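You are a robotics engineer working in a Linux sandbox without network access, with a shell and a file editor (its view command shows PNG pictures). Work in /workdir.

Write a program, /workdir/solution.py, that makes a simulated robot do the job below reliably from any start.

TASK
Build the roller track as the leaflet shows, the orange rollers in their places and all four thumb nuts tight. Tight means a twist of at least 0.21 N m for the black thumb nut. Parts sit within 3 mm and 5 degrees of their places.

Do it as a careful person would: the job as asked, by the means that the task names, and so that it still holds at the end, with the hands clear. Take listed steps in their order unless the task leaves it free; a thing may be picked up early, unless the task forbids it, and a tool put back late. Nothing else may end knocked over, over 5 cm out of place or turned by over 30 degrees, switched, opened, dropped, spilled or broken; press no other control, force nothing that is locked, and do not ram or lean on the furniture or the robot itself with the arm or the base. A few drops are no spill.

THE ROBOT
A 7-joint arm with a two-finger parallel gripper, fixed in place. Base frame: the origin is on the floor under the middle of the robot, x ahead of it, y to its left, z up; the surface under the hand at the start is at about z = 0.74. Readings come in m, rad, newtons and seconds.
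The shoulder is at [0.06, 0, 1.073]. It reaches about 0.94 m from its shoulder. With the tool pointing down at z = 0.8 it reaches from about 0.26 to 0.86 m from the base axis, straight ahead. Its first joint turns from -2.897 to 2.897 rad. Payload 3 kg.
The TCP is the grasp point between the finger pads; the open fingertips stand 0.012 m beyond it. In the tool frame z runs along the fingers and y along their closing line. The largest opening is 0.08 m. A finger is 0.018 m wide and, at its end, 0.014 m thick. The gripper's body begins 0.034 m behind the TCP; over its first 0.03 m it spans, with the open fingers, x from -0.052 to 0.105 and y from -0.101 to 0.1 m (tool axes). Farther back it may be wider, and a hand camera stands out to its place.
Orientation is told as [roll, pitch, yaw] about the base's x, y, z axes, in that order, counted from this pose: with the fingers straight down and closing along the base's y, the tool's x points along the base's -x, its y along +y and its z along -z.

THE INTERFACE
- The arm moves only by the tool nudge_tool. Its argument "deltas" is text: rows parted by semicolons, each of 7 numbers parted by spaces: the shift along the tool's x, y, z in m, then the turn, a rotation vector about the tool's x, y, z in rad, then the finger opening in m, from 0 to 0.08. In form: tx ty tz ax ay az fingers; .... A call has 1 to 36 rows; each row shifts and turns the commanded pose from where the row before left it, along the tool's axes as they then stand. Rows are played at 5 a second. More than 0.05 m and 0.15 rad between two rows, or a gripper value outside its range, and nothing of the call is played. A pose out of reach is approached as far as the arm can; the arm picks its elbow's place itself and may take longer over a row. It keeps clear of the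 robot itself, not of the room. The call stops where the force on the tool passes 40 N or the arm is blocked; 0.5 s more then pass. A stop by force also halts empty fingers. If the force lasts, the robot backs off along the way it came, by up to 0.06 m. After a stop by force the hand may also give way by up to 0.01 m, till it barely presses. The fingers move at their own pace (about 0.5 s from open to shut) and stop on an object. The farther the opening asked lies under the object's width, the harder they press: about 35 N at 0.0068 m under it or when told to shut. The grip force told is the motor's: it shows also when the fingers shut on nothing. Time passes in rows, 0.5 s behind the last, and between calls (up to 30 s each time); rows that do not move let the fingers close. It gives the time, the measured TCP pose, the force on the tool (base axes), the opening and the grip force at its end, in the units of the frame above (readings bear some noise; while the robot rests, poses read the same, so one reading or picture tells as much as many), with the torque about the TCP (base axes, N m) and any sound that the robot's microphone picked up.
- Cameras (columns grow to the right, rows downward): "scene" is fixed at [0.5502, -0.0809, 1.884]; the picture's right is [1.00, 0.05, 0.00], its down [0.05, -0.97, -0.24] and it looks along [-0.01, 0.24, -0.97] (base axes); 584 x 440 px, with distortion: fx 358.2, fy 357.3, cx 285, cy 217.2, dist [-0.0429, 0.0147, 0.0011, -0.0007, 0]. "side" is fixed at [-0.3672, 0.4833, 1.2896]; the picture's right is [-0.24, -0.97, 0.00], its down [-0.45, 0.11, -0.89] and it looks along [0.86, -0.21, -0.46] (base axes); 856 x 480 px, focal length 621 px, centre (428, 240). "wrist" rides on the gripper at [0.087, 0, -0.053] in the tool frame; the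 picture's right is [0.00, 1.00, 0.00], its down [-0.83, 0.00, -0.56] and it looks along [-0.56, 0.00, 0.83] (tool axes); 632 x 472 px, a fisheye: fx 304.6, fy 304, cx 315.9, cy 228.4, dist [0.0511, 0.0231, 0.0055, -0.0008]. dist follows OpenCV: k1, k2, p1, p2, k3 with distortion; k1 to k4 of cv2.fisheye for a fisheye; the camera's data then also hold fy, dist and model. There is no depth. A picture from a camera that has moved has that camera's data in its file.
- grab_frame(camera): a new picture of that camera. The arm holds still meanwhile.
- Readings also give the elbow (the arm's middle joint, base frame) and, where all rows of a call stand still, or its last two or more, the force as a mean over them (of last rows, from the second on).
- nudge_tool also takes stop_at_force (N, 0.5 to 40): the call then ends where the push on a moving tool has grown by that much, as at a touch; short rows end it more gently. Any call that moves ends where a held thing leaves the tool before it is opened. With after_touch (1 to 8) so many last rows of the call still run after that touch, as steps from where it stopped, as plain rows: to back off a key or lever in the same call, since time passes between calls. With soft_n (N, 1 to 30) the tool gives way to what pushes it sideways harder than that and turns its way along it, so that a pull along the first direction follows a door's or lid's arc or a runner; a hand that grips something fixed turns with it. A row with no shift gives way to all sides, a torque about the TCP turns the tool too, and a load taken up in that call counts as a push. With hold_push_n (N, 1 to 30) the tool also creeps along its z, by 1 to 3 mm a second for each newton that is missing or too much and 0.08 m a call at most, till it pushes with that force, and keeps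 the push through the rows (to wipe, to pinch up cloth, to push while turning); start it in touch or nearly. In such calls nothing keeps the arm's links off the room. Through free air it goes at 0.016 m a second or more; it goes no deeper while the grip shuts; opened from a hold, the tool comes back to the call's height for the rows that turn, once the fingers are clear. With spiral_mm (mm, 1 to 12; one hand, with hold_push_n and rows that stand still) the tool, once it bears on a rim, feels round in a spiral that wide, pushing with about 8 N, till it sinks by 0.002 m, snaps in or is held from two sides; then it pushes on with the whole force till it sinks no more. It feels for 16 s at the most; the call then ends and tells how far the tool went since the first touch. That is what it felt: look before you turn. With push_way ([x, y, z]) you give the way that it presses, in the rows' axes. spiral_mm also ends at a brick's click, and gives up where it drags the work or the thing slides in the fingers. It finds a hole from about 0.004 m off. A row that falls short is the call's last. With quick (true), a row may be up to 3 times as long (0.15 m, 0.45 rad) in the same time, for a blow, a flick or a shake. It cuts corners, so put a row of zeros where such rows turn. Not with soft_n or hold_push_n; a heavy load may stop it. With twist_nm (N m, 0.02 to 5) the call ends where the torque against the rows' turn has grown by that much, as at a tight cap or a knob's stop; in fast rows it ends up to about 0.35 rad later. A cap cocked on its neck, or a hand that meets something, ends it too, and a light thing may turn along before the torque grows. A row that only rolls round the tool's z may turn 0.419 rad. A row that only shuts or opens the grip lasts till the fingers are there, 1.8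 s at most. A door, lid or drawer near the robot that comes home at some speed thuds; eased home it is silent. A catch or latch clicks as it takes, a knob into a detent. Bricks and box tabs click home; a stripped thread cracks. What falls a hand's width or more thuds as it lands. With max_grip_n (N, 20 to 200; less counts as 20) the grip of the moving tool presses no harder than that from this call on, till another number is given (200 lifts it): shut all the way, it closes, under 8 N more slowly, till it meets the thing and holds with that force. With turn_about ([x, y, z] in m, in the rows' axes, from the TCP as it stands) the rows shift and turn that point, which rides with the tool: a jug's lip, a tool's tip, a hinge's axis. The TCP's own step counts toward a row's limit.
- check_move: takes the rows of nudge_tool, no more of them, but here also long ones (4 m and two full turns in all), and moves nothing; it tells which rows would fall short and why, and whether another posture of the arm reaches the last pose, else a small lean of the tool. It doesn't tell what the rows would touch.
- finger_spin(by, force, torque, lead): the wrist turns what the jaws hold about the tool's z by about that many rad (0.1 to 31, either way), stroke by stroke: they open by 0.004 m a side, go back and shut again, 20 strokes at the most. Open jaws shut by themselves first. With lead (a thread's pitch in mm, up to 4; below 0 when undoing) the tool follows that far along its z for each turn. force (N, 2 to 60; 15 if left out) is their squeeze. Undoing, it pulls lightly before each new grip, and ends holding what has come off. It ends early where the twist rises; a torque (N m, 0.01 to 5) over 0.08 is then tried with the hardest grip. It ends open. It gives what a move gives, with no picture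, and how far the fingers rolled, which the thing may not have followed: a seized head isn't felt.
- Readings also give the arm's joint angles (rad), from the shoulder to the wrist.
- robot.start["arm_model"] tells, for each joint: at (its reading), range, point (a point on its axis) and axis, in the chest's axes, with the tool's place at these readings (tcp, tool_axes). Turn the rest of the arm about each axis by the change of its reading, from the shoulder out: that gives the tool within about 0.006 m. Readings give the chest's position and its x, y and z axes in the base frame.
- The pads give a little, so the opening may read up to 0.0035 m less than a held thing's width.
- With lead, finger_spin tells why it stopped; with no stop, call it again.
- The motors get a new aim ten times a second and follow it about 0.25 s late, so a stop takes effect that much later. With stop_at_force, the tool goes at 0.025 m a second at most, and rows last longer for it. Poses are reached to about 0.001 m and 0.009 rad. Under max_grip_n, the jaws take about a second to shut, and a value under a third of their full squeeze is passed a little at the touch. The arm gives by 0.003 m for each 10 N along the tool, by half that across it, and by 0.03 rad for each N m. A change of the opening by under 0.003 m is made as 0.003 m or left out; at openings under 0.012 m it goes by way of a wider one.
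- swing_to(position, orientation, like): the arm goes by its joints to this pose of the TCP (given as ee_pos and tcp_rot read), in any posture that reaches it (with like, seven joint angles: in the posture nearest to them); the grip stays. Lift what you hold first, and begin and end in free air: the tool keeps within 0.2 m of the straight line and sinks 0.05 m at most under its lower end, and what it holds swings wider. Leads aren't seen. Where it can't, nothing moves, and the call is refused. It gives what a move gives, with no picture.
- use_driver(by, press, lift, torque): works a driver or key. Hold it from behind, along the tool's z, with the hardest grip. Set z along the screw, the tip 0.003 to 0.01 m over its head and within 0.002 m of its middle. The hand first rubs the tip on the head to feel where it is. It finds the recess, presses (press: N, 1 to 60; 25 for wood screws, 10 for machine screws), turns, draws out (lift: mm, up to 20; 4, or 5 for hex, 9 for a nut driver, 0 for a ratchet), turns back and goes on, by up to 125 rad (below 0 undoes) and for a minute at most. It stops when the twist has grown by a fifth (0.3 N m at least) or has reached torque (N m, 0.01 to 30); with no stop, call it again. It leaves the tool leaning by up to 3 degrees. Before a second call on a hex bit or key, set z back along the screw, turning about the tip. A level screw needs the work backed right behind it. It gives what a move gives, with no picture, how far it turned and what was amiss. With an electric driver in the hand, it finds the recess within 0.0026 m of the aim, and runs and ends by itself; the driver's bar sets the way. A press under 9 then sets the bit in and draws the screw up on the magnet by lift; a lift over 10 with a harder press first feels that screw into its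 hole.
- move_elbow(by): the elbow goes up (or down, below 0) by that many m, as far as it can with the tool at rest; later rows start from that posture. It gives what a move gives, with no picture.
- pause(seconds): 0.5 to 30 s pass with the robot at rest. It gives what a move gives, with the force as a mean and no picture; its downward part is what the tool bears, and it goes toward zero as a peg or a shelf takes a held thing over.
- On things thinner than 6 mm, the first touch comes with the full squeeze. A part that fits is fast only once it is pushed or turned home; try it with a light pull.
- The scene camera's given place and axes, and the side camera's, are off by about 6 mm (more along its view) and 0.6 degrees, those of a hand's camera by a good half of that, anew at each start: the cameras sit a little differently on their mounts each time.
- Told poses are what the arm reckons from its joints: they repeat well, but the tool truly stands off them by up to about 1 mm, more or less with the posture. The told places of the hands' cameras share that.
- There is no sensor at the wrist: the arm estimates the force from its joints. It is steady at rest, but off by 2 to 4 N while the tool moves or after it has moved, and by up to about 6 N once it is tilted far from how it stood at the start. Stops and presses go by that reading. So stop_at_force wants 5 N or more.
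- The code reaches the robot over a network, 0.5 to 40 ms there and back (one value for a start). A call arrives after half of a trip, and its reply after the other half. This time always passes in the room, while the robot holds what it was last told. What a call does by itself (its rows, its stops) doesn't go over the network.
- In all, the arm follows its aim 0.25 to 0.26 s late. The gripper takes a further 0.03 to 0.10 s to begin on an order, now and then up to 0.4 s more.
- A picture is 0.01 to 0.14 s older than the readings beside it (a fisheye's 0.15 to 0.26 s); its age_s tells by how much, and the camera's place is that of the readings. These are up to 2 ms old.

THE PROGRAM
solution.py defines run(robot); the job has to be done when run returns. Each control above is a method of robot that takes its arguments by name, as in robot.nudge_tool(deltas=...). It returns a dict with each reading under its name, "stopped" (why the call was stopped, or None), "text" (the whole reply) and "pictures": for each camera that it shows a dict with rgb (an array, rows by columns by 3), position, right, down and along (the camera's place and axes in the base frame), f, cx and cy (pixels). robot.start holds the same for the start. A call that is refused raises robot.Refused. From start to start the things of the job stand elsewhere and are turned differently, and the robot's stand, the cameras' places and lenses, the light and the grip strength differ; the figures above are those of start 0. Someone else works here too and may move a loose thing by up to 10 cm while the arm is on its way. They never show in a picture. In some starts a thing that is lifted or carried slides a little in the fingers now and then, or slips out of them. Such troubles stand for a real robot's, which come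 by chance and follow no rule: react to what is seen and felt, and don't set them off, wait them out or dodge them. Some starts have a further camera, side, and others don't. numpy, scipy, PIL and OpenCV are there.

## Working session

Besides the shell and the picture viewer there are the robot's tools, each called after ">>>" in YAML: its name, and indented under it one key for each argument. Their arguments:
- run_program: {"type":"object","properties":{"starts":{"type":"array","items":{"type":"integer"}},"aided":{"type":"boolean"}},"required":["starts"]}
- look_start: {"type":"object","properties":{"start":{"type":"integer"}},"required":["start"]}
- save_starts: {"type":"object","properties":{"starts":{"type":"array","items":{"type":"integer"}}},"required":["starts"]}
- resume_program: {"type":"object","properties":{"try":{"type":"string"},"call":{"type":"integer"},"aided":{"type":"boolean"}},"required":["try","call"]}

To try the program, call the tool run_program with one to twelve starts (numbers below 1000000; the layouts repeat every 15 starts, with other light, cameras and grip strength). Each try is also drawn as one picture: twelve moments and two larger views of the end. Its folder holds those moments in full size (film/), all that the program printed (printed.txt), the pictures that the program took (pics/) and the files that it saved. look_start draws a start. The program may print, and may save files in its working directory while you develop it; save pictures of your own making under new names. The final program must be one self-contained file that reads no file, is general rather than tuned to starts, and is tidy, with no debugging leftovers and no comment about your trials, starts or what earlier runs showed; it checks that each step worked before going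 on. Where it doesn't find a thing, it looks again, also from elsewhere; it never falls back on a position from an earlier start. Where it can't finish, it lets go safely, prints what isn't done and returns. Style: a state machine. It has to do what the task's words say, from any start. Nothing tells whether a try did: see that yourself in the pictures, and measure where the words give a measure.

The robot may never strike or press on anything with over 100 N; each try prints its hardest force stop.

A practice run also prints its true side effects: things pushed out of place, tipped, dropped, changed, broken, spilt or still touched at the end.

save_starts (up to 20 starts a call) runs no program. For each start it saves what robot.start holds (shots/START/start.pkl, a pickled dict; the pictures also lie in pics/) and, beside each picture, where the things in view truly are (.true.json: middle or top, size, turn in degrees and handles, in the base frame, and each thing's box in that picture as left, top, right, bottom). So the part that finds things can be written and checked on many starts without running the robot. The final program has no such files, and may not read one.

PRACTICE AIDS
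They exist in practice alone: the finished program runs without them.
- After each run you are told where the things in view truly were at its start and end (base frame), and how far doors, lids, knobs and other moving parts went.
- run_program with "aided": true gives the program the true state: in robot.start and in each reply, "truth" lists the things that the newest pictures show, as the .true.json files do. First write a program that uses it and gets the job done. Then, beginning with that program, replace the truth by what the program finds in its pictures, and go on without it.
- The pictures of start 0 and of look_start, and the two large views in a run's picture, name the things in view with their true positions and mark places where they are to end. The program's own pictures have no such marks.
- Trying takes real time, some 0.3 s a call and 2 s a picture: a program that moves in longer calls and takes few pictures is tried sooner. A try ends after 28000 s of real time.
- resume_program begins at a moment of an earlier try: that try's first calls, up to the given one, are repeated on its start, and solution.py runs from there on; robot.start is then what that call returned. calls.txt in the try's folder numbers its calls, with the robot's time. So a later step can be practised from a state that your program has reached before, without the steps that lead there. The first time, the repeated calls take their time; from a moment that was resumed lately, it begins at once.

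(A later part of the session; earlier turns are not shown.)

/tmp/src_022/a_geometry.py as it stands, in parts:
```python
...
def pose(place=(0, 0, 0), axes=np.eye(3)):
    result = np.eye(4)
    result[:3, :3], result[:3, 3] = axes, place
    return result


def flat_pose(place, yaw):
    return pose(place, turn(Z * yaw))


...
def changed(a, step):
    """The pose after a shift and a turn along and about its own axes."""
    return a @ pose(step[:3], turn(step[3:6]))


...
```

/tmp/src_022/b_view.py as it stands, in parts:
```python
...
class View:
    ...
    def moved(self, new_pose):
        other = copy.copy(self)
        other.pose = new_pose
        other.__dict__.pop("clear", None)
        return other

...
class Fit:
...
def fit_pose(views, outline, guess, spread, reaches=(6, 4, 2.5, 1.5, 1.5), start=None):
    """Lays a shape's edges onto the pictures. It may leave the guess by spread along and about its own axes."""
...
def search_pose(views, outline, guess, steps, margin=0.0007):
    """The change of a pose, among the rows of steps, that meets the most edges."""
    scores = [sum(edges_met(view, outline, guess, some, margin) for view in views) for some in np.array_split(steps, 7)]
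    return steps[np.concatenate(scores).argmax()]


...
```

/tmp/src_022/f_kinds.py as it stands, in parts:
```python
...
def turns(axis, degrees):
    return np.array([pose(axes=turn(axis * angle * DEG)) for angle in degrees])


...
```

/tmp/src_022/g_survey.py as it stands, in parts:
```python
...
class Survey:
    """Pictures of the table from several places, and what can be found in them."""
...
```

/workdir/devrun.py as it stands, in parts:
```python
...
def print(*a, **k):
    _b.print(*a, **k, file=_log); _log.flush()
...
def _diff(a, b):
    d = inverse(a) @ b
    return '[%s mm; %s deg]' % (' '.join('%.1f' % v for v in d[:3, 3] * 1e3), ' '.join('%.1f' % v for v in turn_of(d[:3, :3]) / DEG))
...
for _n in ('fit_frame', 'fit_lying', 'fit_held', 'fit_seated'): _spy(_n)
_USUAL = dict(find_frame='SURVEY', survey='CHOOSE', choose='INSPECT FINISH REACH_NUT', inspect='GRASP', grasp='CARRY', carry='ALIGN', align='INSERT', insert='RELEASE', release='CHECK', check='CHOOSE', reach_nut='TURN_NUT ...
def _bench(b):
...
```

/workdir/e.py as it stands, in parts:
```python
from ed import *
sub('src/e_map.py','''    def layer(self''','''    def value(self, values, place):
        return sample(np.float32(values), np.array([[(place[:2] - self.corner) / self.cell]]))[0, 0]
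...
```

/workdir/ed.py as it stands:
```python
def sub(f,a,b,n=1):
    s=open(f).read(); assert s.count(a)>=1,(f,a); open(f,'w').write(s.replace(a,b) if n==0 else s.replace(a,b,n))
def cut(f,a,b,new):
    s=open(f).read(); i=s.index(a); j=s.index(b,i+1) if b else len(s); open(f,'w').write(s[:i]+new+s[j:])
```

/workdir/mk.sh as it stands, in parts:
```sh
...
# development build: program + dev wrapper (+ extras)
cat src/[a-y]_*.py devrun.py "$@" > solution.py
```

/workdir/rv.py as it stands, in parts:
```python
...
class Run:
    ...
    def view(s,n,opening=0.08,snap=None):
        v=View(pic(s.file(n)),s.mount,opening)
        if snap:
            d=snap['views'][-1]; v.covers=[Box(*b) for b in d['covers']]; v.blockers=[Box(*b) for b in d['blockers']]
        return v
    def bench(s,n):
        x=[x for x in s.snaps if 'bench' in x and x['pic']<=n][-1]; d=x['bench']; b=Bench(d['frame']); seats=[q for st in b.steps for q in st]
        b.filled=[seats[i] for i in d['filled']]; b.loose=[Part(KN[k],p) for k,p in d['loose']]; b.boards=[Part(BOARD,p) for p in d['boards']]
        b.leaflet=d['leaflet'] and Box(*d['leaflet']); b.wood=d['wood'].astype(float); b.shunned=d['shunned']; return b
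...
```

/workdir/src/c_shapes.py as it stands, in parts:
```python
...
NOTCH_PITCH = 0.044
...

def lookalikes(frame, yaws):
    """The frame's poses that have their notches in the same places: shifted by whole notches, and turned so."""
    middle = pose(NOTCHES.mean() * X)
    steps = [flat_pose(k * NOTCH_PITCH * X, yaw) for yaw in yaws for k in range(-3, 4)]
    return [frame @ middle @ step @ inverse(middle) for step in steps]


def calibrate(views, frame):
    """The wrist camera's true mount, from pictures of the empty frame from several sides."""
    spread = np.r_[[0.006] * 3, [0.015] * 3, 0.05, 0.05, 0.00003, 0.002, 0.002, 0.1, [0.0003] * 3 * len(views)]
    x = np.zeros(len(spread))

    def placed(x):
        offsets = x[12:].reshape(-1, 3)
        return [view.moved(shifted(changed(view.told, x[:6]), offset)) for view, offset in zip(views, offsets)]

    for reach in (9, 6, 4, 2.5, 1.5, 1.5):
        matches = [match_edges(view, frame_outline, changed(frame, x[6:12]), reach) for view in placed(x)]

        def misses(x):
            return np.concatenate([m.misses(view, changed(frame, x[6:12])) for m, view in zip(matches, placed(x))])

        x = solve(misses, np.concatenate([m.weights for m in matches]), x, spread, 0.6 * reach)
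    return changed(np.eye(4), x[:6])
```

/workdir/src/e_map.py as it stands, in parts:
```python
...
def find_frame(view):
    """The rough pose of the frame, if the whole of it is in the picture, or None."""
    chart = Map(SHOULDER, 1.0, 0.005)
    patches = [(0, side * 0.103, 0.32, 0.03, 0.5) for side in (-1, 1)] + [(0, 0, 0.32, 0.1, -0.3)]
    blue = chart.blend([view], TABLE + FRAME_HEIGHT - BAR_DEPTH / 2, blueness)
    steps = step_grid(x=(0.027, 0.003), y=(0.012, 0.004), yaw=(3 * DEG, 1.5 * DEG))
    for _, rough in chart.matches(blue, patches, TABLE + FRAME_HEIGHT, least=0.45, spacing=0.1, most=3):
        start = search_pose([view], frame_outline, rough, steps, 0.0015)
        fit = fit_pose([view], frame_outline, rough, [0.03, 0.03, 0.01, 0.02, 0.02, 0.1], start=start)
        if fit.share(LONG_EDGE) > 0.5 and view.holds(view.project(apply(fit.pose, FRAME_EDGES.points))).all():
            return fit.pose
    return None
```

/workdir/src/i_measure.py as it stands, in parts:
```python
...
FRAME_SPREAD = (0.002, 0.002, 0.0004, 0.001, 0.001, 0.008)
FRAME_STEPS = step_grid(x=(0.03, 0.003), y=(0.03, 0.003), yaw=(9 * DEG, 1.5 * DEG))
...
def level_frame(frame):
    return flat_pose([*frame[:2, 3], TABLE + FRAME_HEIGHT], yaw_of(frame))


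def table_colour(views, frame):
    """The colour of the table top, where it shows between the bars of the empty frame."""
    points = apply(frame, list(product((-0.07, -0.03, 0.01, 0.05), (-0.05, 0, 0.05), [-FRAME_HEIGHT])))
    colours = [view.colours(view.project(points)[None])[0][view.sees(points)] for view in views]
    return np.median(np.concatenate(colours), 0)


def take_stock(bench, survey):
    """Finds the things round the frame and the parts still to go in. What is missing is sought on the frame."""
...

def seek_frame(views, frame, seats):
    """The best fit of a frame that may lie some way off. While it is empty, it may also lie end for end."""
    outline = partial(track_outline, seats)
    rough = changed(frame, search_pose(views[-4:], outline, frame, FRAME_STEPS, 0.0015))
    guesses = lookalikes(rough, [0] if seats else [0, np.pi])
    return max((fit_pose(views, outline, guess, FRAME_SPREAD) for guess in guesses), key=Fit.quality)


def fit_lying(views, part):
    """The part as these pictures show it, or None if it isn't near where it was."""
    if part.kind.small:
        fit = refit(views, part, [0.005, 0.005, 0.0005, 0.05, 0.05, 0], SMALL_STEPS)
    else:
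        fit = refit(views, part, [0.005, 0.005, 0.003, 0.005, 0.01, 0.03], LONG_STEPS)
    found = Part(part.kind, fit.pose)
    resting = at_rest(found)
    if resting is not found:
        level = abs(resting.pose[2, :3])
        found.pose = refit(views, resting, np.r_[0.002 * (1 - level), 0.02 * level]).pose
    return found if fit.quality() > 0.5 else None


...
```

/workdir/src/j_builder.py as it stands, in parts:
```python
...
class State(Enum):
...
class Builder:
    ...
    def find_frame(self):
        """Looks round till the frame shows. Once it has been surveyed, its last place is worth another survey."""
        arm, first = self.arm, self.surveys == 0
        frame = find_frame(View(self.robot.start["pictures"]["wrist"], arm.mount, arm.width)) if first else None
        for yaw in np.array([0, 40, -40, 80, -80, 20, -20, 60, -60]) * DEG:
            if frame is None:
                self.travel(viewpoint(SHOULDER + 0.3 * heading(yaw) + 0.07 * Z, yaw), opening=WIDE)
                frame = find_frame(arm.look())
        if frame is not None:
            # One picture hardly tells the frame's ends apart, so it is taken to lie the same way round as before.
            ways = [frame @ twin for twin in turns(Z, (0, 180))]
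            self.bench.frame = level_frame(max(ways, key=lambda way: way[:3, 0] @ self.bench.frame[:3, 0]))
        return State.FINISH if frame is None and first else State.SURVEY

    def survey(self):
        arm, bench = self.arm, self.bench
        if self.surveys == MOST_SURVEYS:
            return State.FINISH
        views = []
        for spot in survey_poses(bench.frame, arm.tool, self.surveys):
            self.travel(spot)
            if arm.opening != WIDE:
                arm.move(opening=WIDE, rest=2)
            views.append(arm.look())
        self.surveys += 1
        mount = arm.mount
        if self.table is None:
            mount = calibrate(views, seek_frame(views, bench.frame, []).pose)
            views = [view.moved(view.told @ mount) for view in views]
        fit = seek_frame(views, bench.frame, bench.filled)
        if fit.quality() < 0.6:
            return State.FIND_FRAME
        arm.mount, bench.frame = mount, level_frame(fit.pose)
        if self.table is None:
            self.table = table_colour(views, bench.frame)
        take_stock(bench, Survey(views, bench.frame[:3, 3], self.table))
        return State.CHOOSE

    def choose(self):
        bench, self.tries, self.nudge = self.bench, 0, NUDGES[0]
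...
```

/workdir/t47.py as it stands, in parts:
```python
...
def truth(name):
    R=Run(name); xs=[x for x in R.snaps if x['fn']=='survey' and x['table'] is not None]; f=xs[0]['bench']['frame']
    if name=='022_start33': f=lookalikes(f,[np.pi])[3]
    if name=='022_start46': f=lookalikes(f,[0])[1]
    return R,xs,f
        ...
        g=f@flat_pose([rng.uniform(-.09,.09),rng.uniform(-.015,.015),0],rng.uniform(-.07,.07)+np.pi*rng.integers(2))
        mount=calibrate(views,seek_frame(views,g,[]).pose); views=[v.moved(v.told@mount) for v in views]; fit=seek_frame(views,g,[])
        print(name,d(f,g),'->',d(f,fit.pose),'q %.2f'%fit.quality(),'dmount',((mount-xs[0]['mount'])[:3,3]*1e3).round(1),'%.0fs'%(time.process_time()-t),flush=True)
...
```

```bash
cd /workdir && python3 - <<'EOF'
from ed import *
C,I,J,E='src/c_shapes.py','src/i_measure.py','src/j_builder.py','src/e_map.py'
cut(C,"def lookalikes","def calibrate","")
cut(I,"def seek_frame(views","def fit_lying",'''def seek_frame(views, frame, seats):
    """The pose of a frame that may lie some way off, even by whole notches or, while it is empty, end for end.
    Also tells how well that fits."""
    outline, fits = partial(track_outline, seats), []
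    for guess in [frame] if seats else frame @ turns(Z, (0, 180)):
        rough = changed(guess, search_pose(views[-4:], outline, guess, FRAME_STEPS, 0.0015))
        fits += [fit_pose(views, outline, rough @ pose(k * NOTCH_PITCH * X), FRAME_SPREAD) for k in range(-3, 4)]
    best = max(fits, key=Fit.quality)
    return level_frame(best.pose), best.quality()


''')
cut(J,"            mount = calibrate(views, seek_frame","        return State.CHOOSE\n\n    def choose",'''            mount = calibrate(views, seek_frame(views, bench.frame, [])[0])
            views = [view.moved(view.told @ mount) for view in views]
        frame, quality = seek_frame(views, bench.frame, bench.filled)
        if quality < (0.6 if bench.filled else 0.8):
            return State.FIND_FRAME
        arm.mount, bench.frame = mount, frame
        if self.table is None:
            self.table = table_colour(views, frame)
        take_stock(bench, Survey(views, frame[:3, 3], self.table))
''')
sub(J,"            ways = [frame @ twin for twin in turns(Z, (0, 180))]\n","            ways = frame @ turns(Z, (0, 180))\n")
sub('t47.py',"lookalikes(f,[np.pi])[3]","f@flat_pose([-0.018,0,0],np.pi)")
sub('t47.py',"lookalikes(f,[0])[1]","f@pose([-0.088,0,0])")
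sub('t47.py',"seek_frame(views,g,[]).pose)","seek_frame(views,g,[])[0])")
sub('t47.py',"fit.pose","fit[0]",0); sub('t47.py',"fit.quality()","fit[1]",0)
EOF
export OMP_NUM_THREADS=1; python3 t47.py b $(ls -d runs/018_* runs/019_* | xargs -n1 basename | head -15) > /tmp/a1 & python3 t47.py b $(ls -d runs/021_* runs/022_* | xargs -n1 basename | tail -15) > /tmp/a2; wait; cat /tmp/a1 /tmp/a2
```

```text
018_start1 [-1.1 5.7; -0.0] -> [0.0 0.0; -0.0] q 0.92 dmount [-0. -0.  0.] 37s
018_start10 [10.9 2.4; -1.8] -> [0.1 -0.0; 0.0] q 0.92 dmount [ 0. -0.  0.] 34s
018_start11 [-65.8 6.2; 178.6] -> [0.0 -0.0; 0.0] q 0.93 dmount [-0. -0.  0.] 37s
018_start12 [-7.4 1.3; 177.4] -> [-0.1 0.0; 0.0] q 0.93 dmount [-0.  0. -0.] 35s
018_start13 [13.6 -12.1; -3.0] -> [0.1 -0.0; 0.0] q 0.93 dmount [ 0.  0. -0.] 37s
018_start14 [-44.7 9.3; 176.5] -> [0.1 0.0; 0.0] q 0.93 dmount [-0. -0.  0.] 29s
018_start2 [-83.3 -10.1; 178.5] -> [0.0 -0.0; 0.0] q 0.91 dmount [-0. -0. -0.] 28s
018_start4 [-28.6 7.1; -176.7] -> [0.1 -0.1; 0.0] q 0.91 dmount [ 0.  0. -0.] 30s
018_start5 [-75.2 -12.6; -177.2] -> [0.1 -0.0; 0.0] q 0.93 dmount [-0. -0.  0.] 27s
018_start6 [-82.2 -11.4; 1.6] -> [0.1 0.0; 0.0] q 0.92 dmount [ 0. -0.  0.] 28s
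018_start7 [86.1 -0.0; 3.4] -> [0.1 -0.0; 0.0] q 0.92 dmount [-0.  0. -0.] 29s
018_start9 [25.5 12.2; 179.5] -> [-0.1 0.0; 0.0] q 0.93 dmount [ 0.  0. -0.] 29s
019_start13 [-52.8 -14.7; -176.1] -> [0.1 -0.0; 0.0] q 0.93 dmount [0. 0. 0.] 29s
019_start15 [35.8 -3.3; 2.0] -> [0.1 0.1; -0.0] q 0.90 dmount [ 0.  0. -0.] 33s
019_start16 [18.6 -2.4; 3.9] -> [0.1 0.0; 0.0] q 0.92 dmount [ 0.  0. -0.] 38s
021_start39 [-44.0 -4.0; -0.4] -> [-0.1 0.0; 0.0] q 0.93 dmount [ 0. -0. -0.] 36s
021_start40 [45.8 7.2; 176.4] -> [0.0 0.1; 0.0] q 0.93 dmount [0.  0.4 0. ] 32s
021_start41 [35.3 10.9; 176.0] -> [0.1 -0.0; 0.0] q 0.94 dmount [ 0. -0. -0.] 42s
022_start33 [-72.1 7.7; -3.8] -> [-0.3 0.1; 0.0] q 0.95 dmount [ 0.  -0.2 -0. ] 34s
022_start34 [74.0 -10.7; 179.4] -> [0.1 -0.0; 0.0] q 0.92 dmount [0. 0. 0.] 37s
022_start35 [38.7 0.9; 2.7] -> [0.1 -0.0; 0.0] q 0.92 dmount [ 0. -0.  0.] 28s
022_start36 [45.1 14.5; -1.5] -> [0.1 -0.0; 0.0] q 0.93 dmount [ 0. -0.  0.] 29s
022_start37 [78.3 10.3; -3.3] -> [0.1 -0.0; 0.0] q 0.91 dmount [-0. -0.  0.] 28s
022_start38 [89.3 8.4; 178.4] -> [0.1 -0.0; -0.0] q 0.92 dmount [-0. -0.  0.] 30s
022_start42 [-7.5 2.7; -178.1] -> [-0.1 0.1; 0.0] q 0.91 dmount [ 0. -0. -0.] 28s
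022_start43 [53.9 2.0; 2.0] -> [0.1 -0.0; 0.0] q 0.93 dmount [-0. -0. -0.] 29s
022_start44 [-29.0 -14.3; -3.7] -> [0.1 0.0; 0.0] q 0.93 dmount [-0.  0.  0.] 29s
022_start45 [43.6 -5.7; 0.3] -> [0.1 0.2; 0.0] q 0.92 dmount [-0.1  0.3  0.1] 29s
022_start46 [83.5 -9.5; -2.7] -> [0.2 -0.1; -0.0] q 0.92 dmount [ 0.3 -0.2  0.1] 33s
022_start47 [14.6 -12.1; -1.3] -> [0.0 0.0; 0.0] q 0.93 dmount [ 0. -0. -0.] 36sxargs: basename: terminated by signal 13
```

```bash
cd /workdir && python3 - <<'EOF'
from ed import *
sub('src/j_builder.py',"if quality < (0.6 if bench.filled else 0.8):","if quality < 0.6:")
sub('devrun.py',"_USUAL = dict(","""_sf = seek_frame
def seek_frame(views, frame, seats):
    out = _sf(views, frame, seats); print('   seek_frame q %.2f' % out[1], _diff(frame, out[0])); return out
_USUAL = dict(""")
EOF
sed -n '/def find_frame(self)/,/def choose/p' src/j_builder.py; awk 'length>120 {print FILENAME":"FNR": "$0}' src/*.py; ./mk.sh ex/u1.py && python3 -c "import solution" && rm -rf /tmp/src_023 && cp -r src /tmp/src_023
```

```text
    def find_frame(self):
        """Looks round till the frame shows. Once it has been surveyed, its last place is worth another survey."""
        arm, first = self.arm, self.surveys == 0
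        frame = find_frame(View(self.robot.start["pictures"]["wrist"], arm.mount, arm.width)) if first else None
        for yaw in np.array([0, 40, -40, 80, -80, 20, -20, 60, -60]) * DEG:
            if frame is None:
                self.travel(viewpoint(SHOULDER + 0.3 * heading(yaw) + 0.07 * Z, yaw), opening=WIDE)
                frame = find_frame(arm.look())
        if frame is not None:
            # One picture hardly tells the frame's ends apart, so it is taken to lie the same way round as before.
            ways = frame @ turns(Z, (0, 180))
            self.bench.frame = level_frame(max(ways, key=lambda way: way[:3, 0] @ self.bench.frame[:3, 0]))
        return State.FINISH if frame is None and first else State.SURVEY

    def survey(self):
        arm, bench = self.arm, self.bench
        if self.surveys == MOST_SURVEYS:
            return State.FINISH
        views = []
        for spot in survey_poses(bench.frame, arm.tool, self.surveys):
            self.travel(spot)
            if arm.opening != WIDE:
                arm.move(opening=WIDE, rest=2)
            views.append(arm.look())
        self.surveys += 1
        mount = arm.mount
        if self.table is None:
            mount = calibrate(views, seek_frame(views, bench.frame, [])[0])
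            views = [view.moved(view.told @ mount) for view in views]
        frame, quality = seek_frame(views, bench.frame, bench.filled)
        if quality < 0.6:
            return State.FIND_FRAME
        arm.mount, bench.frame = mount, frame
        if self.table is None:
            self.table = table_colour(views, frame)
        take_stock(bench, Survey(views, frame[:3, 3], self.table))
        return State.CHOOSE

    def choose(self):
```

>>> run_program:
  starts: [33,46,48,49,50,51,52,53,54,55,56,57]

```text
start 33: the program ran to its end; ended at 1367 s after 785 calls; force stops 0; side effects: none; picture: runs/023_start33/film.png
truly, at the start (base frame, m): track frame middle [0.564, 0.418, 0.789], turned 117.0 degrees; grey track roller middle [0.183, 0.517, 0.766], turned 43.0 degrees; grey track roller middle [0.247, 0.577, 0.766], turned 43.0 degrees; grey track roller middle [0.279, 0.607, 0.766], turned 43.0 degrees; grey track roller middle [0.343, 0.668, 0.766], turned 43.0 degrees; orange brake roller middle [0.215, 0.547, 0.766], turned 43.0 degrees; grey track roller middle [0.375, 0.698, 0.766], turned 43.0 degrees; orange brake roller middle [0.311, 0.637, 0.766], turned 43.0 degrees; axle keeper middle [0.678, 0.174, 0.757], turned 59.0 degrees; yellow guide rail middle [0.763, 0.123, 0.76], turned 59.0 degrees; axle keeper middle [0.721, 0.148, 0.757], turned 59.0 degrees; yellow guide rail middle [0.806, 0.097, 0.76], turned 59.0 degrees; red end stop middle [0.852, 0.069, 0.784], turned 59.0 degrees; white spacer middle [0.301, 0.395, 0.759], turned -45.0 degrees; white spacer middle [0.416, 0.209, 0.751], turned 145.0 degrees; white spacer middle [0.383, 0.325, 0.759], turned 112.0 degrees
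truly, at the end (base frame, m): track frame middle [0.564, 0.418, 0.789], turned 117.0 degrees; grey track roller middle [0.589, 0.371, 0.779], turned -63.0 degrees; grey track roller middle [0.528, 0.488, 0.779], turned -63.0 degrees; grey track roller middle [0.608, 0.331, 0.779], turned 117.0 degrees; grey track roller middle [0.628, 0.292, 0.779], turned -63.0 degrees; orange brake roller middle [0.549, 0.449, 0.779], turned -63.0 degrees; grey track roller middle [0.569, 0.41, 0.779], turned -63.0 degrees; orange brake roller middle [0.507, 0.527, 0.779], turned 117.0 degrees; axle keeper middle [0.477, 0.362, 0.788], turned 117.0 degrees; yellow guide rail middle [0.477, 0.362, 0.819], turned 117.0 degrees; axle keeper middle [0.66, 0.457, 0.788], turned 117.0 degrees; yellow guide rail middle [0.66, 0.457, 0.819], turned 117.0 degrees; red end stop middle [0.496, 0.55, 0.794], turned 27.0 degrees; white spacer middle [0.61, 0.554, 0.802], turned -48.0 degrees; white spacer middle [0.426, 0.46, 0.802], turned 156.0 degrees; white spacer middle [0.526, 0.264, 0.802], turned 49.0 degrees
filled 20 tight 4 t 1366.8 pics 166 cpu 159; insert>CARRY grey roller @31; spiral@89; fit_held-fail@90; insert>CARRY rail @118; spiral@134; nut -2; nut -2; spiral@152; nut -3; nut -2

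start 46: the program ran to its end; ended at 1559 s after 907 calls; force stops 0; side effects: none; picture: runs/023_start46/film.png
truly, at the start (base frame, m): track frame middle [0.63, 0.411, 0.789], turned -45.0 degrees; grey track roller middle [0.282, 0.547, 0.766], turned 54.0 degrees; grey track roller middle [0.333, 0.619, 0.766], turned 54.0 degrees; grey track roller middle [0.359, 0.655, 0.766], turned 54.0 degrees; grey track roller middle [0.41, 0.726, 0.766], turned 54.0 degrees; orange brake roller middle [0.308, 0.583, 0.766], turned 54.0 degrees; grey track roller middle [0.436, 0.762, 0.766], turned 54.0 degrees; orange brake roller middle [0.385, 0.69, 0.766], turned 54.0 degrees; axle keeper middle [0.747, 0.158, 0.757], turned 63.0 degrees; yellow guide rail middle [0.836, 0.113, 0.76], turned 63.0 degrees; axle keeper middle [0.792, 0.135, 0.757], turned 63.0 degrees; yellow guide rail middle [0.881, 0.09, 0.76], turned 63.0 degrees; red end stop middle [0.928, 0.066, 0.784], turned 63.0 degrees; white spacer middle [0.476, 0.351, 0.751], turned 5.0 degrees; white spacer middle [0.565, 0.274, 0.751], turned -141.0 degrees; white spacer middle [0.488, 0.215, 0.749], turned 121.0 degrees
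truly, at the end (base frame, m): track frame middle [0.63, 0.411, 0.789], turned -45.0 degrees; grey track roller middle [0.562, 0.48, 0.779], turned 135.0 degrees; grey track roller middle [0.593, 0.449, 0.779], turned -45.0 degrees; grey track roller middle [0.686, 0.355, 0.779], turned 135.0 degrees; grey track roller middle [0.531, 0.511, 0.779], turned -45.0 degrees; orange brake roller middle [0.717, 0.324, 0.779], turned 135.0 degrees; grey track roller middle [0.624, 0.417, 0.779], turned -45.0 degrees; orange brake roller middle [0.655, 0.386, 0.779], turned -45.0 degrees; axle keeper middle [0.551, 0.344, 0.788], turned 135.0 degrees; yellow guide rail middle [0.551, 0.344, 0.819], turned 134.0 degrees; axle keeper middle [0.697, 0.49, 0.788], turned -45.0 degrees; yellow guide rail middle [0.697, 0.489, 0.819], turned -45.0 degrees; red end stop middle [0.736, 0.305, 0.794], turned 45.0 degrees; white spacer middle [0.628, 0.266, 0.802], turned 4.0 degrees; white spacer middle [0.473, 0.423, 0.802], turned -127.0 degrees; white spacer middle [0.62, 0.567, 0.802], turned -150.0 degrees
filled 20 tight 4 t 1559.1 pics 194 cpu 186; inspect>CHOOSE end stop @61; unseated end stop @68; insert>CARRY keeper @80; fit_lying-fail@100; fit_lying-fail@101; inspect>SURVEY spacer @101; grasp>CHOOSE spacer @126; insert>CARRY rail @138; insert>CARRY rail @148; insert>CARRY rail @151; nut -2; nut -2; spiral@178; nut -2; grasp>CHOOSE thumb nut @184; fit_lying-fail@185; nut -2

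start 48: the program ran to its end; ended at 1403 s after 788 calls; force stops 0; side effects: none; picture: runs/023_start48/film.png
truly, at the start (base frame, m): track frame middle [0.564, 0.418, 0.789], turned 117.0 degrees; grey track roller middle [0.183, 0.517, 0.766], turned 43.0 degrees; grey track roller middle [0.247, 0.577, 0.766], turned 43.0 degrees; grey track roller middle [0.279, 0.607, 0.766], turned 43.0 degrees; grey track roller middle [0.343, 0.668, 0.766], turned 43.0 degrees; orange brake roller middle [0.215, 0.547, 0.766], turned 43.0 degrees; grey track roller middle [0.375, 0.698, 0.766], turned 43.0 degrees; orange brake roller middle [0.311, 0.637, 0.766], turned 43.0 degrees; axle keeper middle [0.678, 0.174, 0.757], turned 59.0 degrees; yellow guide rail middle [0.763, 0.123, 0.76], turned 59.0 degrees; axle keeper middle [0.721, 0.148, 0.757], turned 59.0 degrees; yellow guide rail middle [0.806, 0.097, 0.76], turned 59.0 degrees; red end stop middle [0.852, 0.069, 0.784], turned 59.0 degrees; white spacer middle [0.301, 0.395, 0.759], turned -45.0 degrees; white spacer middle [0.416, 0.209, 0.751], turned 145.0 degrees; white spacer middle [0.383, 0.325, 0.759], turned 112.0 degrees
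truly, at the end (base frame, m): track frame middle [0.564, 0.417, 0.789], turned 117.0 degrees; grey track roller middle [0.568, 0.41, 0.779], turned -63.0 degrees; grey track roller middle [0.588, 0.37, 0.779], turned -63.0 degrees; grey track roller middle [0.609, 0.331, 0.779], turned -63.0 degrees; grey track roller middle [0.529, 0.488, 0.779], turned -63.0 degrees; orange brake roller middle [0.509, 0.528, 0.779], turned -63.0 degrees; grey track roller middle [0.628, 0.292, 0.779], turned -63.0 degrees; orange brake roller middle [0.549, 0.449, 0.779], turned -63.0 degrees; axle keeper middle [0.476, 0.362, 0.788], turned 117.0 degrees; yellow guide rail middle [0.476, 0.364, 0.819], turned 117.0 degrees; axle keeper middle [0.661, 0.455, 0.788], turned 117.0 degrees; yellow guide rail middle [0.66, 0.455, 0.819], turned 117.0 degrees; red end stop middle [0.497, 0.55, 0.794], turned 27.0 degrees; white spacer middle [0.71, 0.358, 0.802], turned -64.0 degrees; white spacer middle [0.427, 0.46, 0.802], turned 157.0 degrees; white spacer middle [0.61, 0.555, 0.802], turned -178.0 degrees
filled 20 tight 4 t 1403.2 pics 161 cpu 184; spiral@105; insert>CARRY rail @120; nut -2; spiral@138; nut -2; spiral@147; nut -3; spiral@156; nut -1

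start 49: the program ran to its end; ended at 1410 s after 812 calls; force stops 0; side effects: none; picture: runs/023_start49/film.png
truly, at the start (base frame, m): track frame middle [0.5, 0.333, 0.789], turned -45.0 degrees; grey track roller middle [0.127, 0.505, 0.766], turned 44.0 degrees; grey track roller middle [0.191, 0.566, 0.766], turned 44.0 degrees; grey track roller middle [0.222, 0.596, 0.766], turned 44.0 degrees; grey track roller middle [0.286, 0.657, 0.766], turned 44.0 degrees; orange brake roller middle [0.159, 0.535, 0.766], turned 44.0 degrees; grey track roller middle [0.317, 0.688, 0.766], turned 44.0 degrees; orange brake roller middle [0.254, 0.627, 0.766], turned 44.0 degrees; axle keeper middle [0.647, 0.186, 0.757], turned 42.0 degrees; yellow guide rail middle [0.715, 0.112, 0.76], turned 42.0 degrees; axle keeper middle [0.681, 0.149, 0.757], turned 42.0 degrees; yellow guide rail middle [0.738, 0.063, 0.76], turned -135.0 degrees; red end stop middle [0.784, 0.036, 0.784], turned 42.0 degrees; white spacer middle [0.365, 0.505, 0.751], turned -42.0 degrees; white spacer middle [0.135, 0.345, 0.751], turned 68.0 degrees; white spacer middle [0.509, 0.001, 0.751], turned 90.0 degrees
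truly, at the end (base frame, m): track frame middle [0.5, 0.333, 0.789], turned -45.0 degrees; grey track roller middle [0.494, 0.339, 0.779], turned 135.0 degrees; grey track roller middle [0.556, 0.276, 0.779], turned -45.0 degrees; grey track roller middle [0.4, 0.432, 0.779], turned 135.0 degrees; grey track roller middle [0.462, 0.369, 0.779], turned -45.0 degrees; orange brake roller middle [0.525, 0.308, 0.779], turned -45.0 degrees; grey track roller middle [0.432, 0.401, 0.779], turned -45.0 degrees; orange brake roller middle [0.589, 0.247, 0.779], turned -45.0 degrees; axle keeper middle [0.422, 0.266, 0.788], turned 136.0 degrees; yellow guide rail middle [0.421, 0.266, 0.819], turned 135.0 degrees; axle keeper middle [0.567, 0.413, 0.788], turned 135.0 degrees; yellow guide rail middle [0.566, 0.413, 0.819], turned -44.0 degrees; red end stop middle [0.606, 0.228, 0.794], turned 45.0 degrees; white spacer middle [0.488, 0.489, 0.802], turned -87.0 degrees; white spacer middle [0.344, 0.343, 0.802], turned 37.0 degrees; white spacer middle [0.644, 0.335, 0.802], turned 104.0 degrees
filled 20 tight 4 t 1409.6 pics 172 cpu 148; fit_held-fail@117; nut -2; nut -2; nut -2; spiral@167; nut -3

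start 50: the program ran to its end; ended at 1466 s after 830 calls; force stops 0; side effects: none; picture: runs/023_start50/film.png
truly, at the start (base frame, m): track frame middle [0.649, -0.156, 0.789], turned -94.0 degrees; grey track roller middle [0.484, 0.198, 0.766], turned -7.0 degrees; grey track roller middle [0.572, 0.187, 0.766], turned -7.0 degrees; grey track roller middle [0.615, 0.182, 0.766], turned -7.0 degrees; grey track roller middle [0.703, 0.171, 0.766], turned -7.0 degrees; orange brake roller middle [0.528, 0.192, 0.766], turned -7.0 degrees; grey track roller middle [0.746, 0.166, 0.766], turned -7.0 degrees; orange brake roller middle [0.659, 0.176, 0.766], turned -7.0 degrees; axle keeper middle [0.618, -0.421, 0.757], turned -14.0 degrees; yellow guide rail middle [0.594, -0.518, 0.76], turned -14.0 degrees; axle keeper middle [0.606, -0.469, 0.757], turned -14.0 degrees; yellow guide rail middle [0.581, -0.566, 0.76], turned -14.0 degrees; red end stop middle [0.569, -0.618, 0.784], turned -14.0 degrees; white spacer middle [0.391, -0.002, 0.751], turned -54.0 degrees; white spacer middle [0.497, -0.125, 0.751], turned 33.0 degrees; white spacer middle [0.423, 0.071, 0.751], turned 82.0 degrees
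truly, at the end (base frame, m): track frame middle [0.648, -0.157, 0.789], turned -94.0 degrees; grey track roller middle [0.643, -0.236, 0.779], turned 87.0 degrees; grey track roller middle [0.649, -0.148, 0.779], turned -94.0 degrees; grey track roller middle [0.658, -0.016, 0.779], turned -94.0 degrees; grey track roller middle [0.655, -0.06, 0.779], turned -94.0 degrees; orange brake roller middle [0.646, -0.192, 0.779], turned -94.0 degrees; grey track roller middle [0.651, -0.104, 0.779], turned -94.0 degrees; orange brake roller middle [0.641, -0.28, 0.779], turned -94.0 degrees; axle keeper middle [0.752, -0.155, 0.788], turned 86.0 degrees; yellow guide rail middle [0.545, -0.141, 0.819], turned 86.0 degrees; axle keeper middle [0.546, -0.142, 0.788], turned 86.0 degrees; yellow guide rail middle [0.752, -0.154, 0.819], turned 87.0 degrees; red end stop middle [0.639, -0.306, 0.794], turned -4.0 degrees; white spacer middle [0.758, -0.044, 0.802], turned -43.0 degrees; white spacer middle [0.553, -0.032, 0.802], turned 44.0 degrees; white spacer middle [0.745, -0.263, 0.802], turned 33.0 degrees
filled 20 tight 4 t 1465.6 pics 165 cpu 144; swing@129; nut -3; spiral@142; nut -2; nut -2; spiral@160; nut -3

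start 51: the program ran to its end; ended at 1483 s after 807 calls; force stops 0; side effects: none; picture: runs/023_start51/film.png
truly, at the start (base frame, m): track frame middle [0.474, 0.459, 0.789], turned -45.0 degrees; grey track roller middle [0.06, 0.576, 0.766], turned 41.0 degrees; grey track roller middle [0.127, 0.633, 0.766], turned 41.0 degrees; grey track roller middle [0.16, 0.662, 0.766], turned 41.0 degrees; grey track roller middle [0.227, 0.72, 0.766], turned 41.0 degrees; orange brake roller middle [0.094, 0.604, 0.766], turned 41.0 degrees; grey track roller middle [0.26, 0.749, 0.766], turned 41.0 degrees; orange brake roller middle [0.193, 0.691, 0.766], turned 41.0 degrees; axle keeper middle [0.613, 0.217, 0.757], turned 69.0 degrees; yellow guide rail middle [0.707, 0.182, 0.76], turned 69.0 degrees; axle keeper middle [0.66, 0.2, 0.757], turned 69.0 degrees; yellow guide rail middle [0.754, 0.164, 0.76], turned 69.0 degrees; red end stop middle [0.803, 0.146, 0.784], turned 69.0 degrees; white spacer middle [0.007, 0.539, 0.751], turned -1.0 degrees; white spacer middle [0.198, 0.484, 0.751], turned 93.0 degrees; white spacer middle [0.469, 0.26, 0.751], turned -133.0 degrees
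truly, at the end (base frame, m): track frame middle [0.474, 0.457, 0.789], turned -45.0 degrees; grey track roller middle [0.53, 0.402, 0.779], turned 135.0 degrees; grey track roller middle [0.374, 0.557, 0.779], turned -45.0 degrees; grey track roller middle [0.437, 0.495, 0.779], turned 135.0 degrees; grey track roller middle [0.406, 0.525, 0.779], turned 135.0 degrees; orange brake roller middle [0.499, 0.433, 0.779], turned -45.0 degrees; grey track roller middle [0.468, 0.464, 0.779], turned -45.0 degrees; orange brake roller middle [0.561, 0.37, 0.779], turned -45.0 degrees; axle keeper middle [0.541, 0.536, 0.788], turned 135.0 degrees; yellow guide rail middle [0.54, 0.536, 0.819], turned 135.0 degrees; axle keeper middle [0.395, 0.39, 0.788], turned 135.0 degrees; yellow guide rail middle [0.395, 0.391, 0.819], turned 135.0 degrees; red end stop middle [0.579, 0.352, 0.794], turned 45.0 degrees; white spacer middle [0.618, 0.458, 0.802], turned -46.0 degrees; white spacer middle [0.473, 0.313, 0.802], turned 109.0 degrees; white spacer middle [0.463, 0.613, 0.802], turned -134.0 degrees
filled 20 tight 4 t 1483.0 pics 171 cpu 169; grasp>CHOOSE thumb nut @123; nut -3; fit_lying-fail@133; fit_lying-fail@134; inspect>SURVEY thumb nut @134; nut -2; swing@153; nut -2; nut -2

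start 52: the program ran to its end; ended at 1522 s after 841 calls; force stops 0; side effects: none; picture: runs/023_start52/film.png
truly, at the start (base frame, m): track frame middle [0.581, 0.352, 0.789], turned -39.0 degrees; grey track roller middle [0.232, 0.53, 0.766], turned 49.0 degrees; grey track roller middle [0.29, 0.597, 0.766], turned 49.0 degrees; grey track roller middle [0.319, 0.63, 0.766], turned 49.0 degrees; grey track roller middle [0.376, 0.697, 0.766], turned 49.0 degrees; orange brake roller middle [0.261, 0.564, 0.766], turned 49.0 degrees; grey track roller middle [0.405, 0.73, 0.766], turned 49.0 degrees; orange brake roller middle [0.347, 0.664, 0.766], turned 49.0 degrees; axle keeper middle [0.698, 0.134, 0.757], turned 31.0 degrees; yellow guide rail middle [0.75, 0.049, 0.76], turned 31.0 degrees; axle keeper middle [0.724, 0.091, 0.757], turned 31.0 degrees; yellow guide rail middle [0.776, 0.006, 0.76], turned 31.0 degrees; red end stop middle [0.803, -0.04, 0.784], turned 31.0 degrees; white spacer middle [0.458, 0.236, 0.751], turned -66.0 degrees; white spacer middle [0.566, 0.0, 0.751], turned 91.0 degrees; white spacer middle [0.318, 0.23, 0.751], turned 27.0 degrees
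truly, at the end (base frame, m): track frame middle [0.581, 0.352, 0.789], turned -38.0 degrees; grey track roller middle [0.506, 0.412, 0.779], turned 142.0 degrees; grey track roller middle [0.644, 0.302, 0.779], turned -38.0 degrees; grey track roller middle [0.54, 0.385, 0.779], turned -39.0 degrees; grey track roller middle [0.472, 0.439, 0.779], turned -39.0 degrees; orange brake roller middle [0.678, 0.276, 0.779], turned -38.0 degrees; grey track roller middle [0.574, 0.357, 0.779], turned -38.0 degrees; orange brake roller middle [0.609, 0.33, 0.779], turned -38.0 degrees; axle keeper middle [0.511, 0.276, 0.788], turned -38.0 degrees; yellow guide rail middle [0.511, 0.277, 0.819], turned 141.0 degrees; axle keeper middle [0.638, 0.438, 0.788], turned 142.0 degrees; yellow guide rail middle [0.64, 0.438, 0.819], turned 142.0 degrees; red end stop middle [0.698, 0.259, 0.794], turned 52.0 degrees; white spacer middle [0.425, 0.345, 0.802], turned -60.0 degrees; white spacer middle [0.724, 0.369, 0.802], turned 52.0 degrees; white spacer middle [0.552, 0.506, 0.802], turned 8.0 degrees
filled 20 tight 4 t 1521.6 pics 178 cpu 236; grasp>CHOOSE spacer @95; fit_lying-fail@96; fit_lying-fail@97; inspect>SURVEY spacer @97; spiral@146; nut -2; spiral@155; nut -2; spiral@164; nut -2; spiral@173; nut -2

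start 53: the program ran to its end; ended at 1419 s after 817 calls; force stops 0; side effects: none; picture: runs/023_start53/film.png
truly, at the start (base frame, m): track frame middle [0.47, 0.395, 0.789], turned -46.0 degrees; grey track roller middle [0.07, 0.501, 0.766], turned 42.0 degrees; grey track roller middle [0.135, 0.561, 0.766], turned 42.0 degrees; grey track roller middle [0.168, 0.59, 0.766], turned 42.0 degrees; grey track roller middle [0.233, 0.65, 0.766], turned 42.0 degrees; orange brake roller middle [0.103, 0.531, 0.766], turned 42.0 degrees; grey track roller middle [0.265, 0.679, 0.766], turned 42.0 degrees; orange brake roller middle [0.2, 0.62, 0.766], turned 42.0 degrees; axle keeper middle [0.57, 0.168, 0.757], turned 40.0 degrees; yellow guide rail middle [0.635, 0.092, 0.76], turned 40.0 degrees; axle keeper middle [0.602, 0.13, 0.757], turned 40.0 degrees; yellow guide rail middle [0.667, 0.054, 0.76], turned 40.0 degrees; red end stop middle [0.702, 0.013, 0.784], turned 40.0 degrees; white spacer middle [0.232, 0.406, 0.751], turned 104.0 degrees; white spacer middle [0.284, 0.271, 0.759], turned 67.0 degrees; white spacer middle [0.305, 0.229, 0.759], turned 27.0 degrees
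truly, at the end (base frame, m): track frame middle [0.471, 0.392, 0.789], turned -46.0 degrees; grey track roller middle [0.373, 0.494, 0.779], turned 134.0 degrees; grey track roller middle [0.403, 0.462, 0.779], turned -46.0 degrees; grey track roller middle [0.525, 0.335, 0.779], turned 134.0 degrees; grey track roller middle [0.434, 0.43, 0.779], turned 134.0 degrees; orange brake roller middle [0.495, 0.367, 0.779], turned 134.0 degrees; grey track roller middle [0.464, 0.399, 0.779], turned 134.0 degrees; orange brake roller middle [0.556, 0.304, 0.779], turned 134.0 degrees; axle keeper middle [0.539, 0.47, 0.788], turned 134.0 degrees; yellow guide rail middle [0.39, 0.327, 0.819], turned 134.0 degrees; axle keeper middle [0.391, 0.327, 0.788], turned 134.0 degrees; yellow guide rail middle [0.539, 0.47, 0.819], turned 134.0 degrees; red end stop middle [0.574, 0.286, 0.794], turned 44.0 degrees; white spacer middle [0.314, 0.406, 0.802], turned 133.0 degrees; white spacer middle [0.615, 0.391, 0.802], turned 36.0 degrees; white spacer middle [0.462, 0.549, 0.802], turned -33.0 degrees
filled 20 tight 4 t 1418.9 pics 167 cpu 152; nut -2; nut -2; swing@156; nut -2; fit_held-fail@160; spiral@162; nut -2

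start 54: the program ran to its end; ended at 1348 s after 771 calls; force stops 0; side effects: none; picture: runs/023_start54/film.png
truly, at the start (base frame, m): track frame middle [0.621, 0.329, 0.789], turned 142.0 degrees; grey track roller middle [0.253, 0.457, 0.766], turned 52.0 degrees; grey track roller middle [0.307, 0.527, 0.766], turned 52.0 degrees; grey track roller middle [0.334, 0.561, 0.766], turned 52.0 degrees; grey track roller middle [0.388, 0.631, 0.766], turned 52.0 degrees; orange brake roller middle [0.28, 0.492, 0.766], turned 52.0 degrees; grey track roller middle [0.415, 0.665, 0.766], turned 52.0 degrees; orange brake roller middle [0.361, 0.596, 0.766], turned 52.0 degrees; axle keeper middle [0.701, 0.105, 0.757], turned 45.0 degrees; yellow guide rail middle [0.772, 0.034, 0.76], turned 45.0 degrees; axle keeper middle [0.737, 0.069, 0.757], turned 45.0 degrees; yellow guide rail middle [0.911, -0.107, 0.746], turned -141.0 degrees; red end stop middle [0.845, -0.039, 0.784], turned 45.0 degrees; white spacer middle [0.382, 0.272, 0.759], turned -46.0 degrees; white spacer middle [0.545, 0.001, 0.751], turned -176.0 degrees; white spacer middle [0.445, 0.265, 0.751], turned 121.0 degrees
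truly, at the end (base frame, m): track frame middle [0.621, 0.329, 0.789], turned 142.0 degrees; grey track roller middle [0.662, 0.296, 0.779], turned -38.0 degrees; grey track roller middle [0.732, 0.242, 0.779], turned -38.0 degrees; grey track roller middle [0.559, 0.377, 0.779], turned -38.0 degrees; grey track roller middle [0.628, 0.323, 0.779], turned -38.0 degrees; orange brake roller middle [0.524, 0.405, 0.779], turned -38.0 degrees; grey track roller middle [0.697, 0.269, 0.779], turned -38.0 degrees; orange brake roller middle [0.593, 0.35, 0.779], turned -38.0 degrees; axle keeper middle [0.691, 0.405, 0.788], turned 142.0 degrees; yellow guide rail middle [0.692, 0.405, 0.819], turned 142.0 degrees; axle keeper middle [0.565, 0.242, 0.788], turned -38.0 degrees; yellow guide rail middle [0.564, 0.243, 0.819], turned 142.0 degrees; red end stop middle [0.503, 0.42, 0.794], turned 52.0 degrees; white spacer middle [0.605, 0.473, 0.802], turned -54.0 degrees; white spacer middle [0.478, 0.309, 0.802], turned -167.0 degrees; white spacer middle [0.777, 0.337, 0.802], turned 128.0 degrees
filled 20 tight 4 t 1348.2 pics 158 cpu 143; spiral@98; swing@122; nut -3; nut -3; nut -2; spiral@153; nut -4

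start 55: the program ran to its end; ended at 1599 s after 943 calls; force stops 0; side effects: none; picture: runs/023_start55/film.png
truly, at the start (base frame, m): track frame middle [0.648, 0.415, 0.789], turned -46.0 degrees; grey track roller middle [0.211, 0.554, 0.766], turned 32.0 degrees; grey track roller middle [0.286, 0.601, 0.766], turned 32.0 degrees; grey track roller middle [0.323, 0.624, 0.766], turned 32.0 degrees; grey track roller middle [0.397, 0.672, 0.766], turned 32.0 degrees; orange brake roller middle [0.248, 0.577, 0.766], turned 32.0 degrees; grey track roller middle [0.434, 0.695, 0.766], turned 32.0 degrees; orange brake roller middle [0.36, 0.648, 0.766], turned 32.0 degrees; axle keeper middle [0.796, 0.23, 0.757], turned 26.0 degrees; yellow guide rail middle [0.84, 0.14, 0.76], turned 26.0 degrees; axle keeper middle [0.818, 0.185, 0.757], turned 26.0 degrees; yellow guide rail middle [0.862, 0.095, 0.76], turned 26.0 degrees; red end stop middle [0.886, 0.048, 0.784], turned 26.0 degrees; white spacer middle [0.468, 0.377, 0.751], turned 106.0 degrees; white spacer middle [0.336, 0.376, 0.749], turned 126.0 degrees; white spacer middle [0.471, 0.535, 0.751], turned -147.0 degrees
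truly, at the end (base frame, m): track frame middle [0.648, 0.415, 0.789], turned -46.0 degrees; grey track roller middle [0.613, 0.453, 0.779], turned -46.0 degrees; grey track roller middle [0.704, 0.357, 0.779], turned -46.0 degrees; grey track roller middle [0.582, 0.485, 0.779], turned -46.0 degrees; grey track roller middle [0.643, 0.422, 0.779], turned -46.0 degrees; orange brake roller middle [0.734, 0.326, 0.779], turned -46.0 degrees; grey track roller middle [0.551, 0.517, 0.779], turned -46.0 degrees; orange brake roller middle [0.673, 0.39, 0.779], turned -46.0 degrees; axle keeper middle [0.717, 0.493, 0.788], turned -46.0 degrees; yellow guide rail middle [0.569, 0.35, 0.819], turned 134.0 degrees; axle keeper middle [0.568, 0.349, 0.788], turned 134.0 degrees; yellow guide rail middle [0.718, 0.492, 0.819], turned -46.0 degrees; red end stop middle [0.752, 0.307, 0.794], turned 44.0 degrees; white spacer middle [0.792, 0.412, 0.802], turned 88.0 degrees; white spacer middle [0.641, 0.572, 0.802], turned -126.0 degrees; white spacer middle [0.492, 0.429, 0.802], turned 152.0 degrees
filled 20 tight 4 t 1599.0 pics 185 cpu 182; insert>CARRY grey roller @36; insert>CARRY grey roller @60; inspect>CHOOSE spacer @115; nut -2; grasp>CHOOSE thumb nut @146; nut -1; fit_lying-fail@156; fit_lying-fail@157; inspect>SURVEY thumb nut @157; spiral@171; nut -1; nut -1

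start 56: the program ran to its end; ended at 1333 s after 772 calls; force stops 0; side effects: none; picture: runs/023_start56/film.png
truly, at the start (base frame, m): track frame middle [0.558, 0.465, 0.789], turned -46.0 degrees; grey track roller middle [0.155, 0.622, 0.766], turned 40.0 degrees; grey track roller middle [0.223, 0.679, 0.766], turned 40.0 degrees; grey track roller middle [0.256, 0.707, 0.766], turned 40.0 degrees; grey track roller middle [0.323, 0.764, 0.766], turned 40.0 degrees; orange brake roller middle [0.189, 0.65, 0.766], turned 40.0 degrees; grey track roller middle [0.357, 0.792, 0.766], turned 40.0 degrees; orange brake roller middle [0.29, 0.736, 0.766], turned 40.0 degrees; axle keeper middle [0.648, 0.243, 0.757], turned 44.0 degrees; yellow guide rail middle [0.717, 0.17, 0.76], turned 44.0 degrees; axle keeper middle [0.683, 0.207, 0.757], turned 44.0 degrees; yellow guide rail middle [0.759, 0.138, 0.76], turned -140.0 degrees; red end stop middle [0.789, 0.096, 0.784], turned 44.0 degrees; white spacer middle [0.429, 0.252, 0.759], turned 133.0 degrees; white spacer middle [0.297, 0.33, 0.751], turned 156.0 degrees; white spacer middle [0.545, 0.068, 0.751], turned 157.0 degrees
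truly, at the end (base frame, m): track frame middle [0.557, 0.464, 0.789], turned -46.0 degrees; grey track roller middle [0.55, 0.47, 0.779], turned -47.0 degrees; grey track roller middle [0.489, 0.534, 0.779], turned 133.0 degrees; grey track roller middle [0.459, 0.566, 0.779], turned -46.0 degrees; grey track roller middle [0.519, 0.503, 0.779], turned 134.0 degrees; orange brake roller middle [0.641, 0.375, 0.779], turned -46.0 degrees; grey track roller middle [0.611, 0.408, 0.779], turned -46.0 degrees; orange brake roller middle [0.58, 0.438, 0.779], turned -47.0 degrees; axle keeper middle [0.475, 0.4, 0.788], turned -47.0 degrees; yellow guide rail middle [0.625, 0.542, 0.819], turned 133.0 degrees; axle keeper middle [0.625, 0.542, 0.788], turned 134.0 degrees; yellow guide rail middle [0.475, 0.399, 0.819], turned -46.0 degrees; red end stop middle [0.659, 0.356, 0.794], turned 43.0 degrees; white spacer middle [0.551, 0.32, 0.802], turned 117.0 degrees; white spacer middle [0.549, 0.621, 0.802], turned 170.0 degrees; white spacer middle [0.701, 0.462, 0.802], turned 171.0 degrees
filled 20 tight 4 t 1333.0 pics 160 cpu 149; fit_held-fail@80; nut -1; nut -2; spiral@146; nut -2; nut -2

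start 57: the program ran to its end; ended at 1417 s after 798 calls; force stops 0; side effects: none; picture: runs/023_start57/film.png
truly, at the start (base frame, m): track frame middle [0.529, 0.399, 0.789], turned 145.0 degrees; grey track roller middle [0.22, 0.563, 0.766], turned 57.0 degrees; grey track roller middle [0.269, 0.636, 0.766], turned 57.0 degrees; grey track roller middle [0.293, 0.673, 0.766], turned 57.0 degrees; grey track roller middle [0.342, 0.746, 0.766], turned 57.0 degrees; orange brake roller middle [0.245, 0.6, 0.766], turned 57.0 degrees; grey track roller middle [0.366, 0.783, 0.766], turned 57.0 degrees; orange brake roller middle [0.317, 0.71, 0.766], turned 57.0 degrees; axle keeper middle [0.641, 0.132, 0.757], turned 66.0 degrees; yellow guide rail middle [0.732, 0.092, 0.76], turned 66.0 degrees; axle keeper middle [0.686, 0.112, 0.757], turned 66.0 degrees; yellow guide rail middle [0.778, 0.072, 0.76], turned 66.0 degrees; red end stop middle [0.826, 0.05, 0.784], turned 66.0 degrees; white spacer middle [0.302, 0.252, 0.751], turned 2.0 degrees; white spacer middle [0.181, 0.466, 0.751], turned 20.0 degrees; white spacer middle [0.465, 0.091, 0.751], turned 12.0 degrees
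truly, at the end (base frame, m): track frame middle [0.53, 0.399, 0.789], turned 145.0 degrees; grey track roller middle [0.646, 0.318, 0.779], turned 145.0 degrees; grey track roller middle [0.61, 0.344, 0.779], turned -35.0 degrees; grey track roller middle [0.574, 0.369, 0.779], turned -35.0 degrees; grey track roller middle [0.538, 0.394, 0.779], turned -35.0 degrees; orange brake roller middle [0.501, 0.419, 0.779], turned -35.0 degrees; grey track roller middle [0.465, 0.444, 0.779], turned -35.0 degrees; orange brake roller middle [0.429, 0.47, 0.779], turned -35.0 degrees; axle keeper middle [0.597, 0.478, 0.788], turned 145.0 degrees; yellow guide rail middle [0.597, 0.478, 0.819], turned 145.0 degrees; axle keeper middle [0.479, 0.309, 0.788], turned 145.0 degrees; yellow guide rail middle [0.479, 0.308, 0.819], turned 145.0 degrees; red end stop middle [0.408, 0.484, 0.794], turned 55.0 degrees; white spacer middle [0.569, 0.246, 0.802], turned -2.0 degrees; white spacer middle [0.506, 0.541, 0.802], turned 0.0 degrees; white spacer middle [0.687, 0.415, 0.802], turned 39.0 degrees
filled 20 tight 4 t 1417.5 pics 173 cpu 212; insert>CARRY grey roller @57; spiral@129; nut -2; carry>SURVEY thumb nut @136; nut -2; nut -4; nut -3
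```

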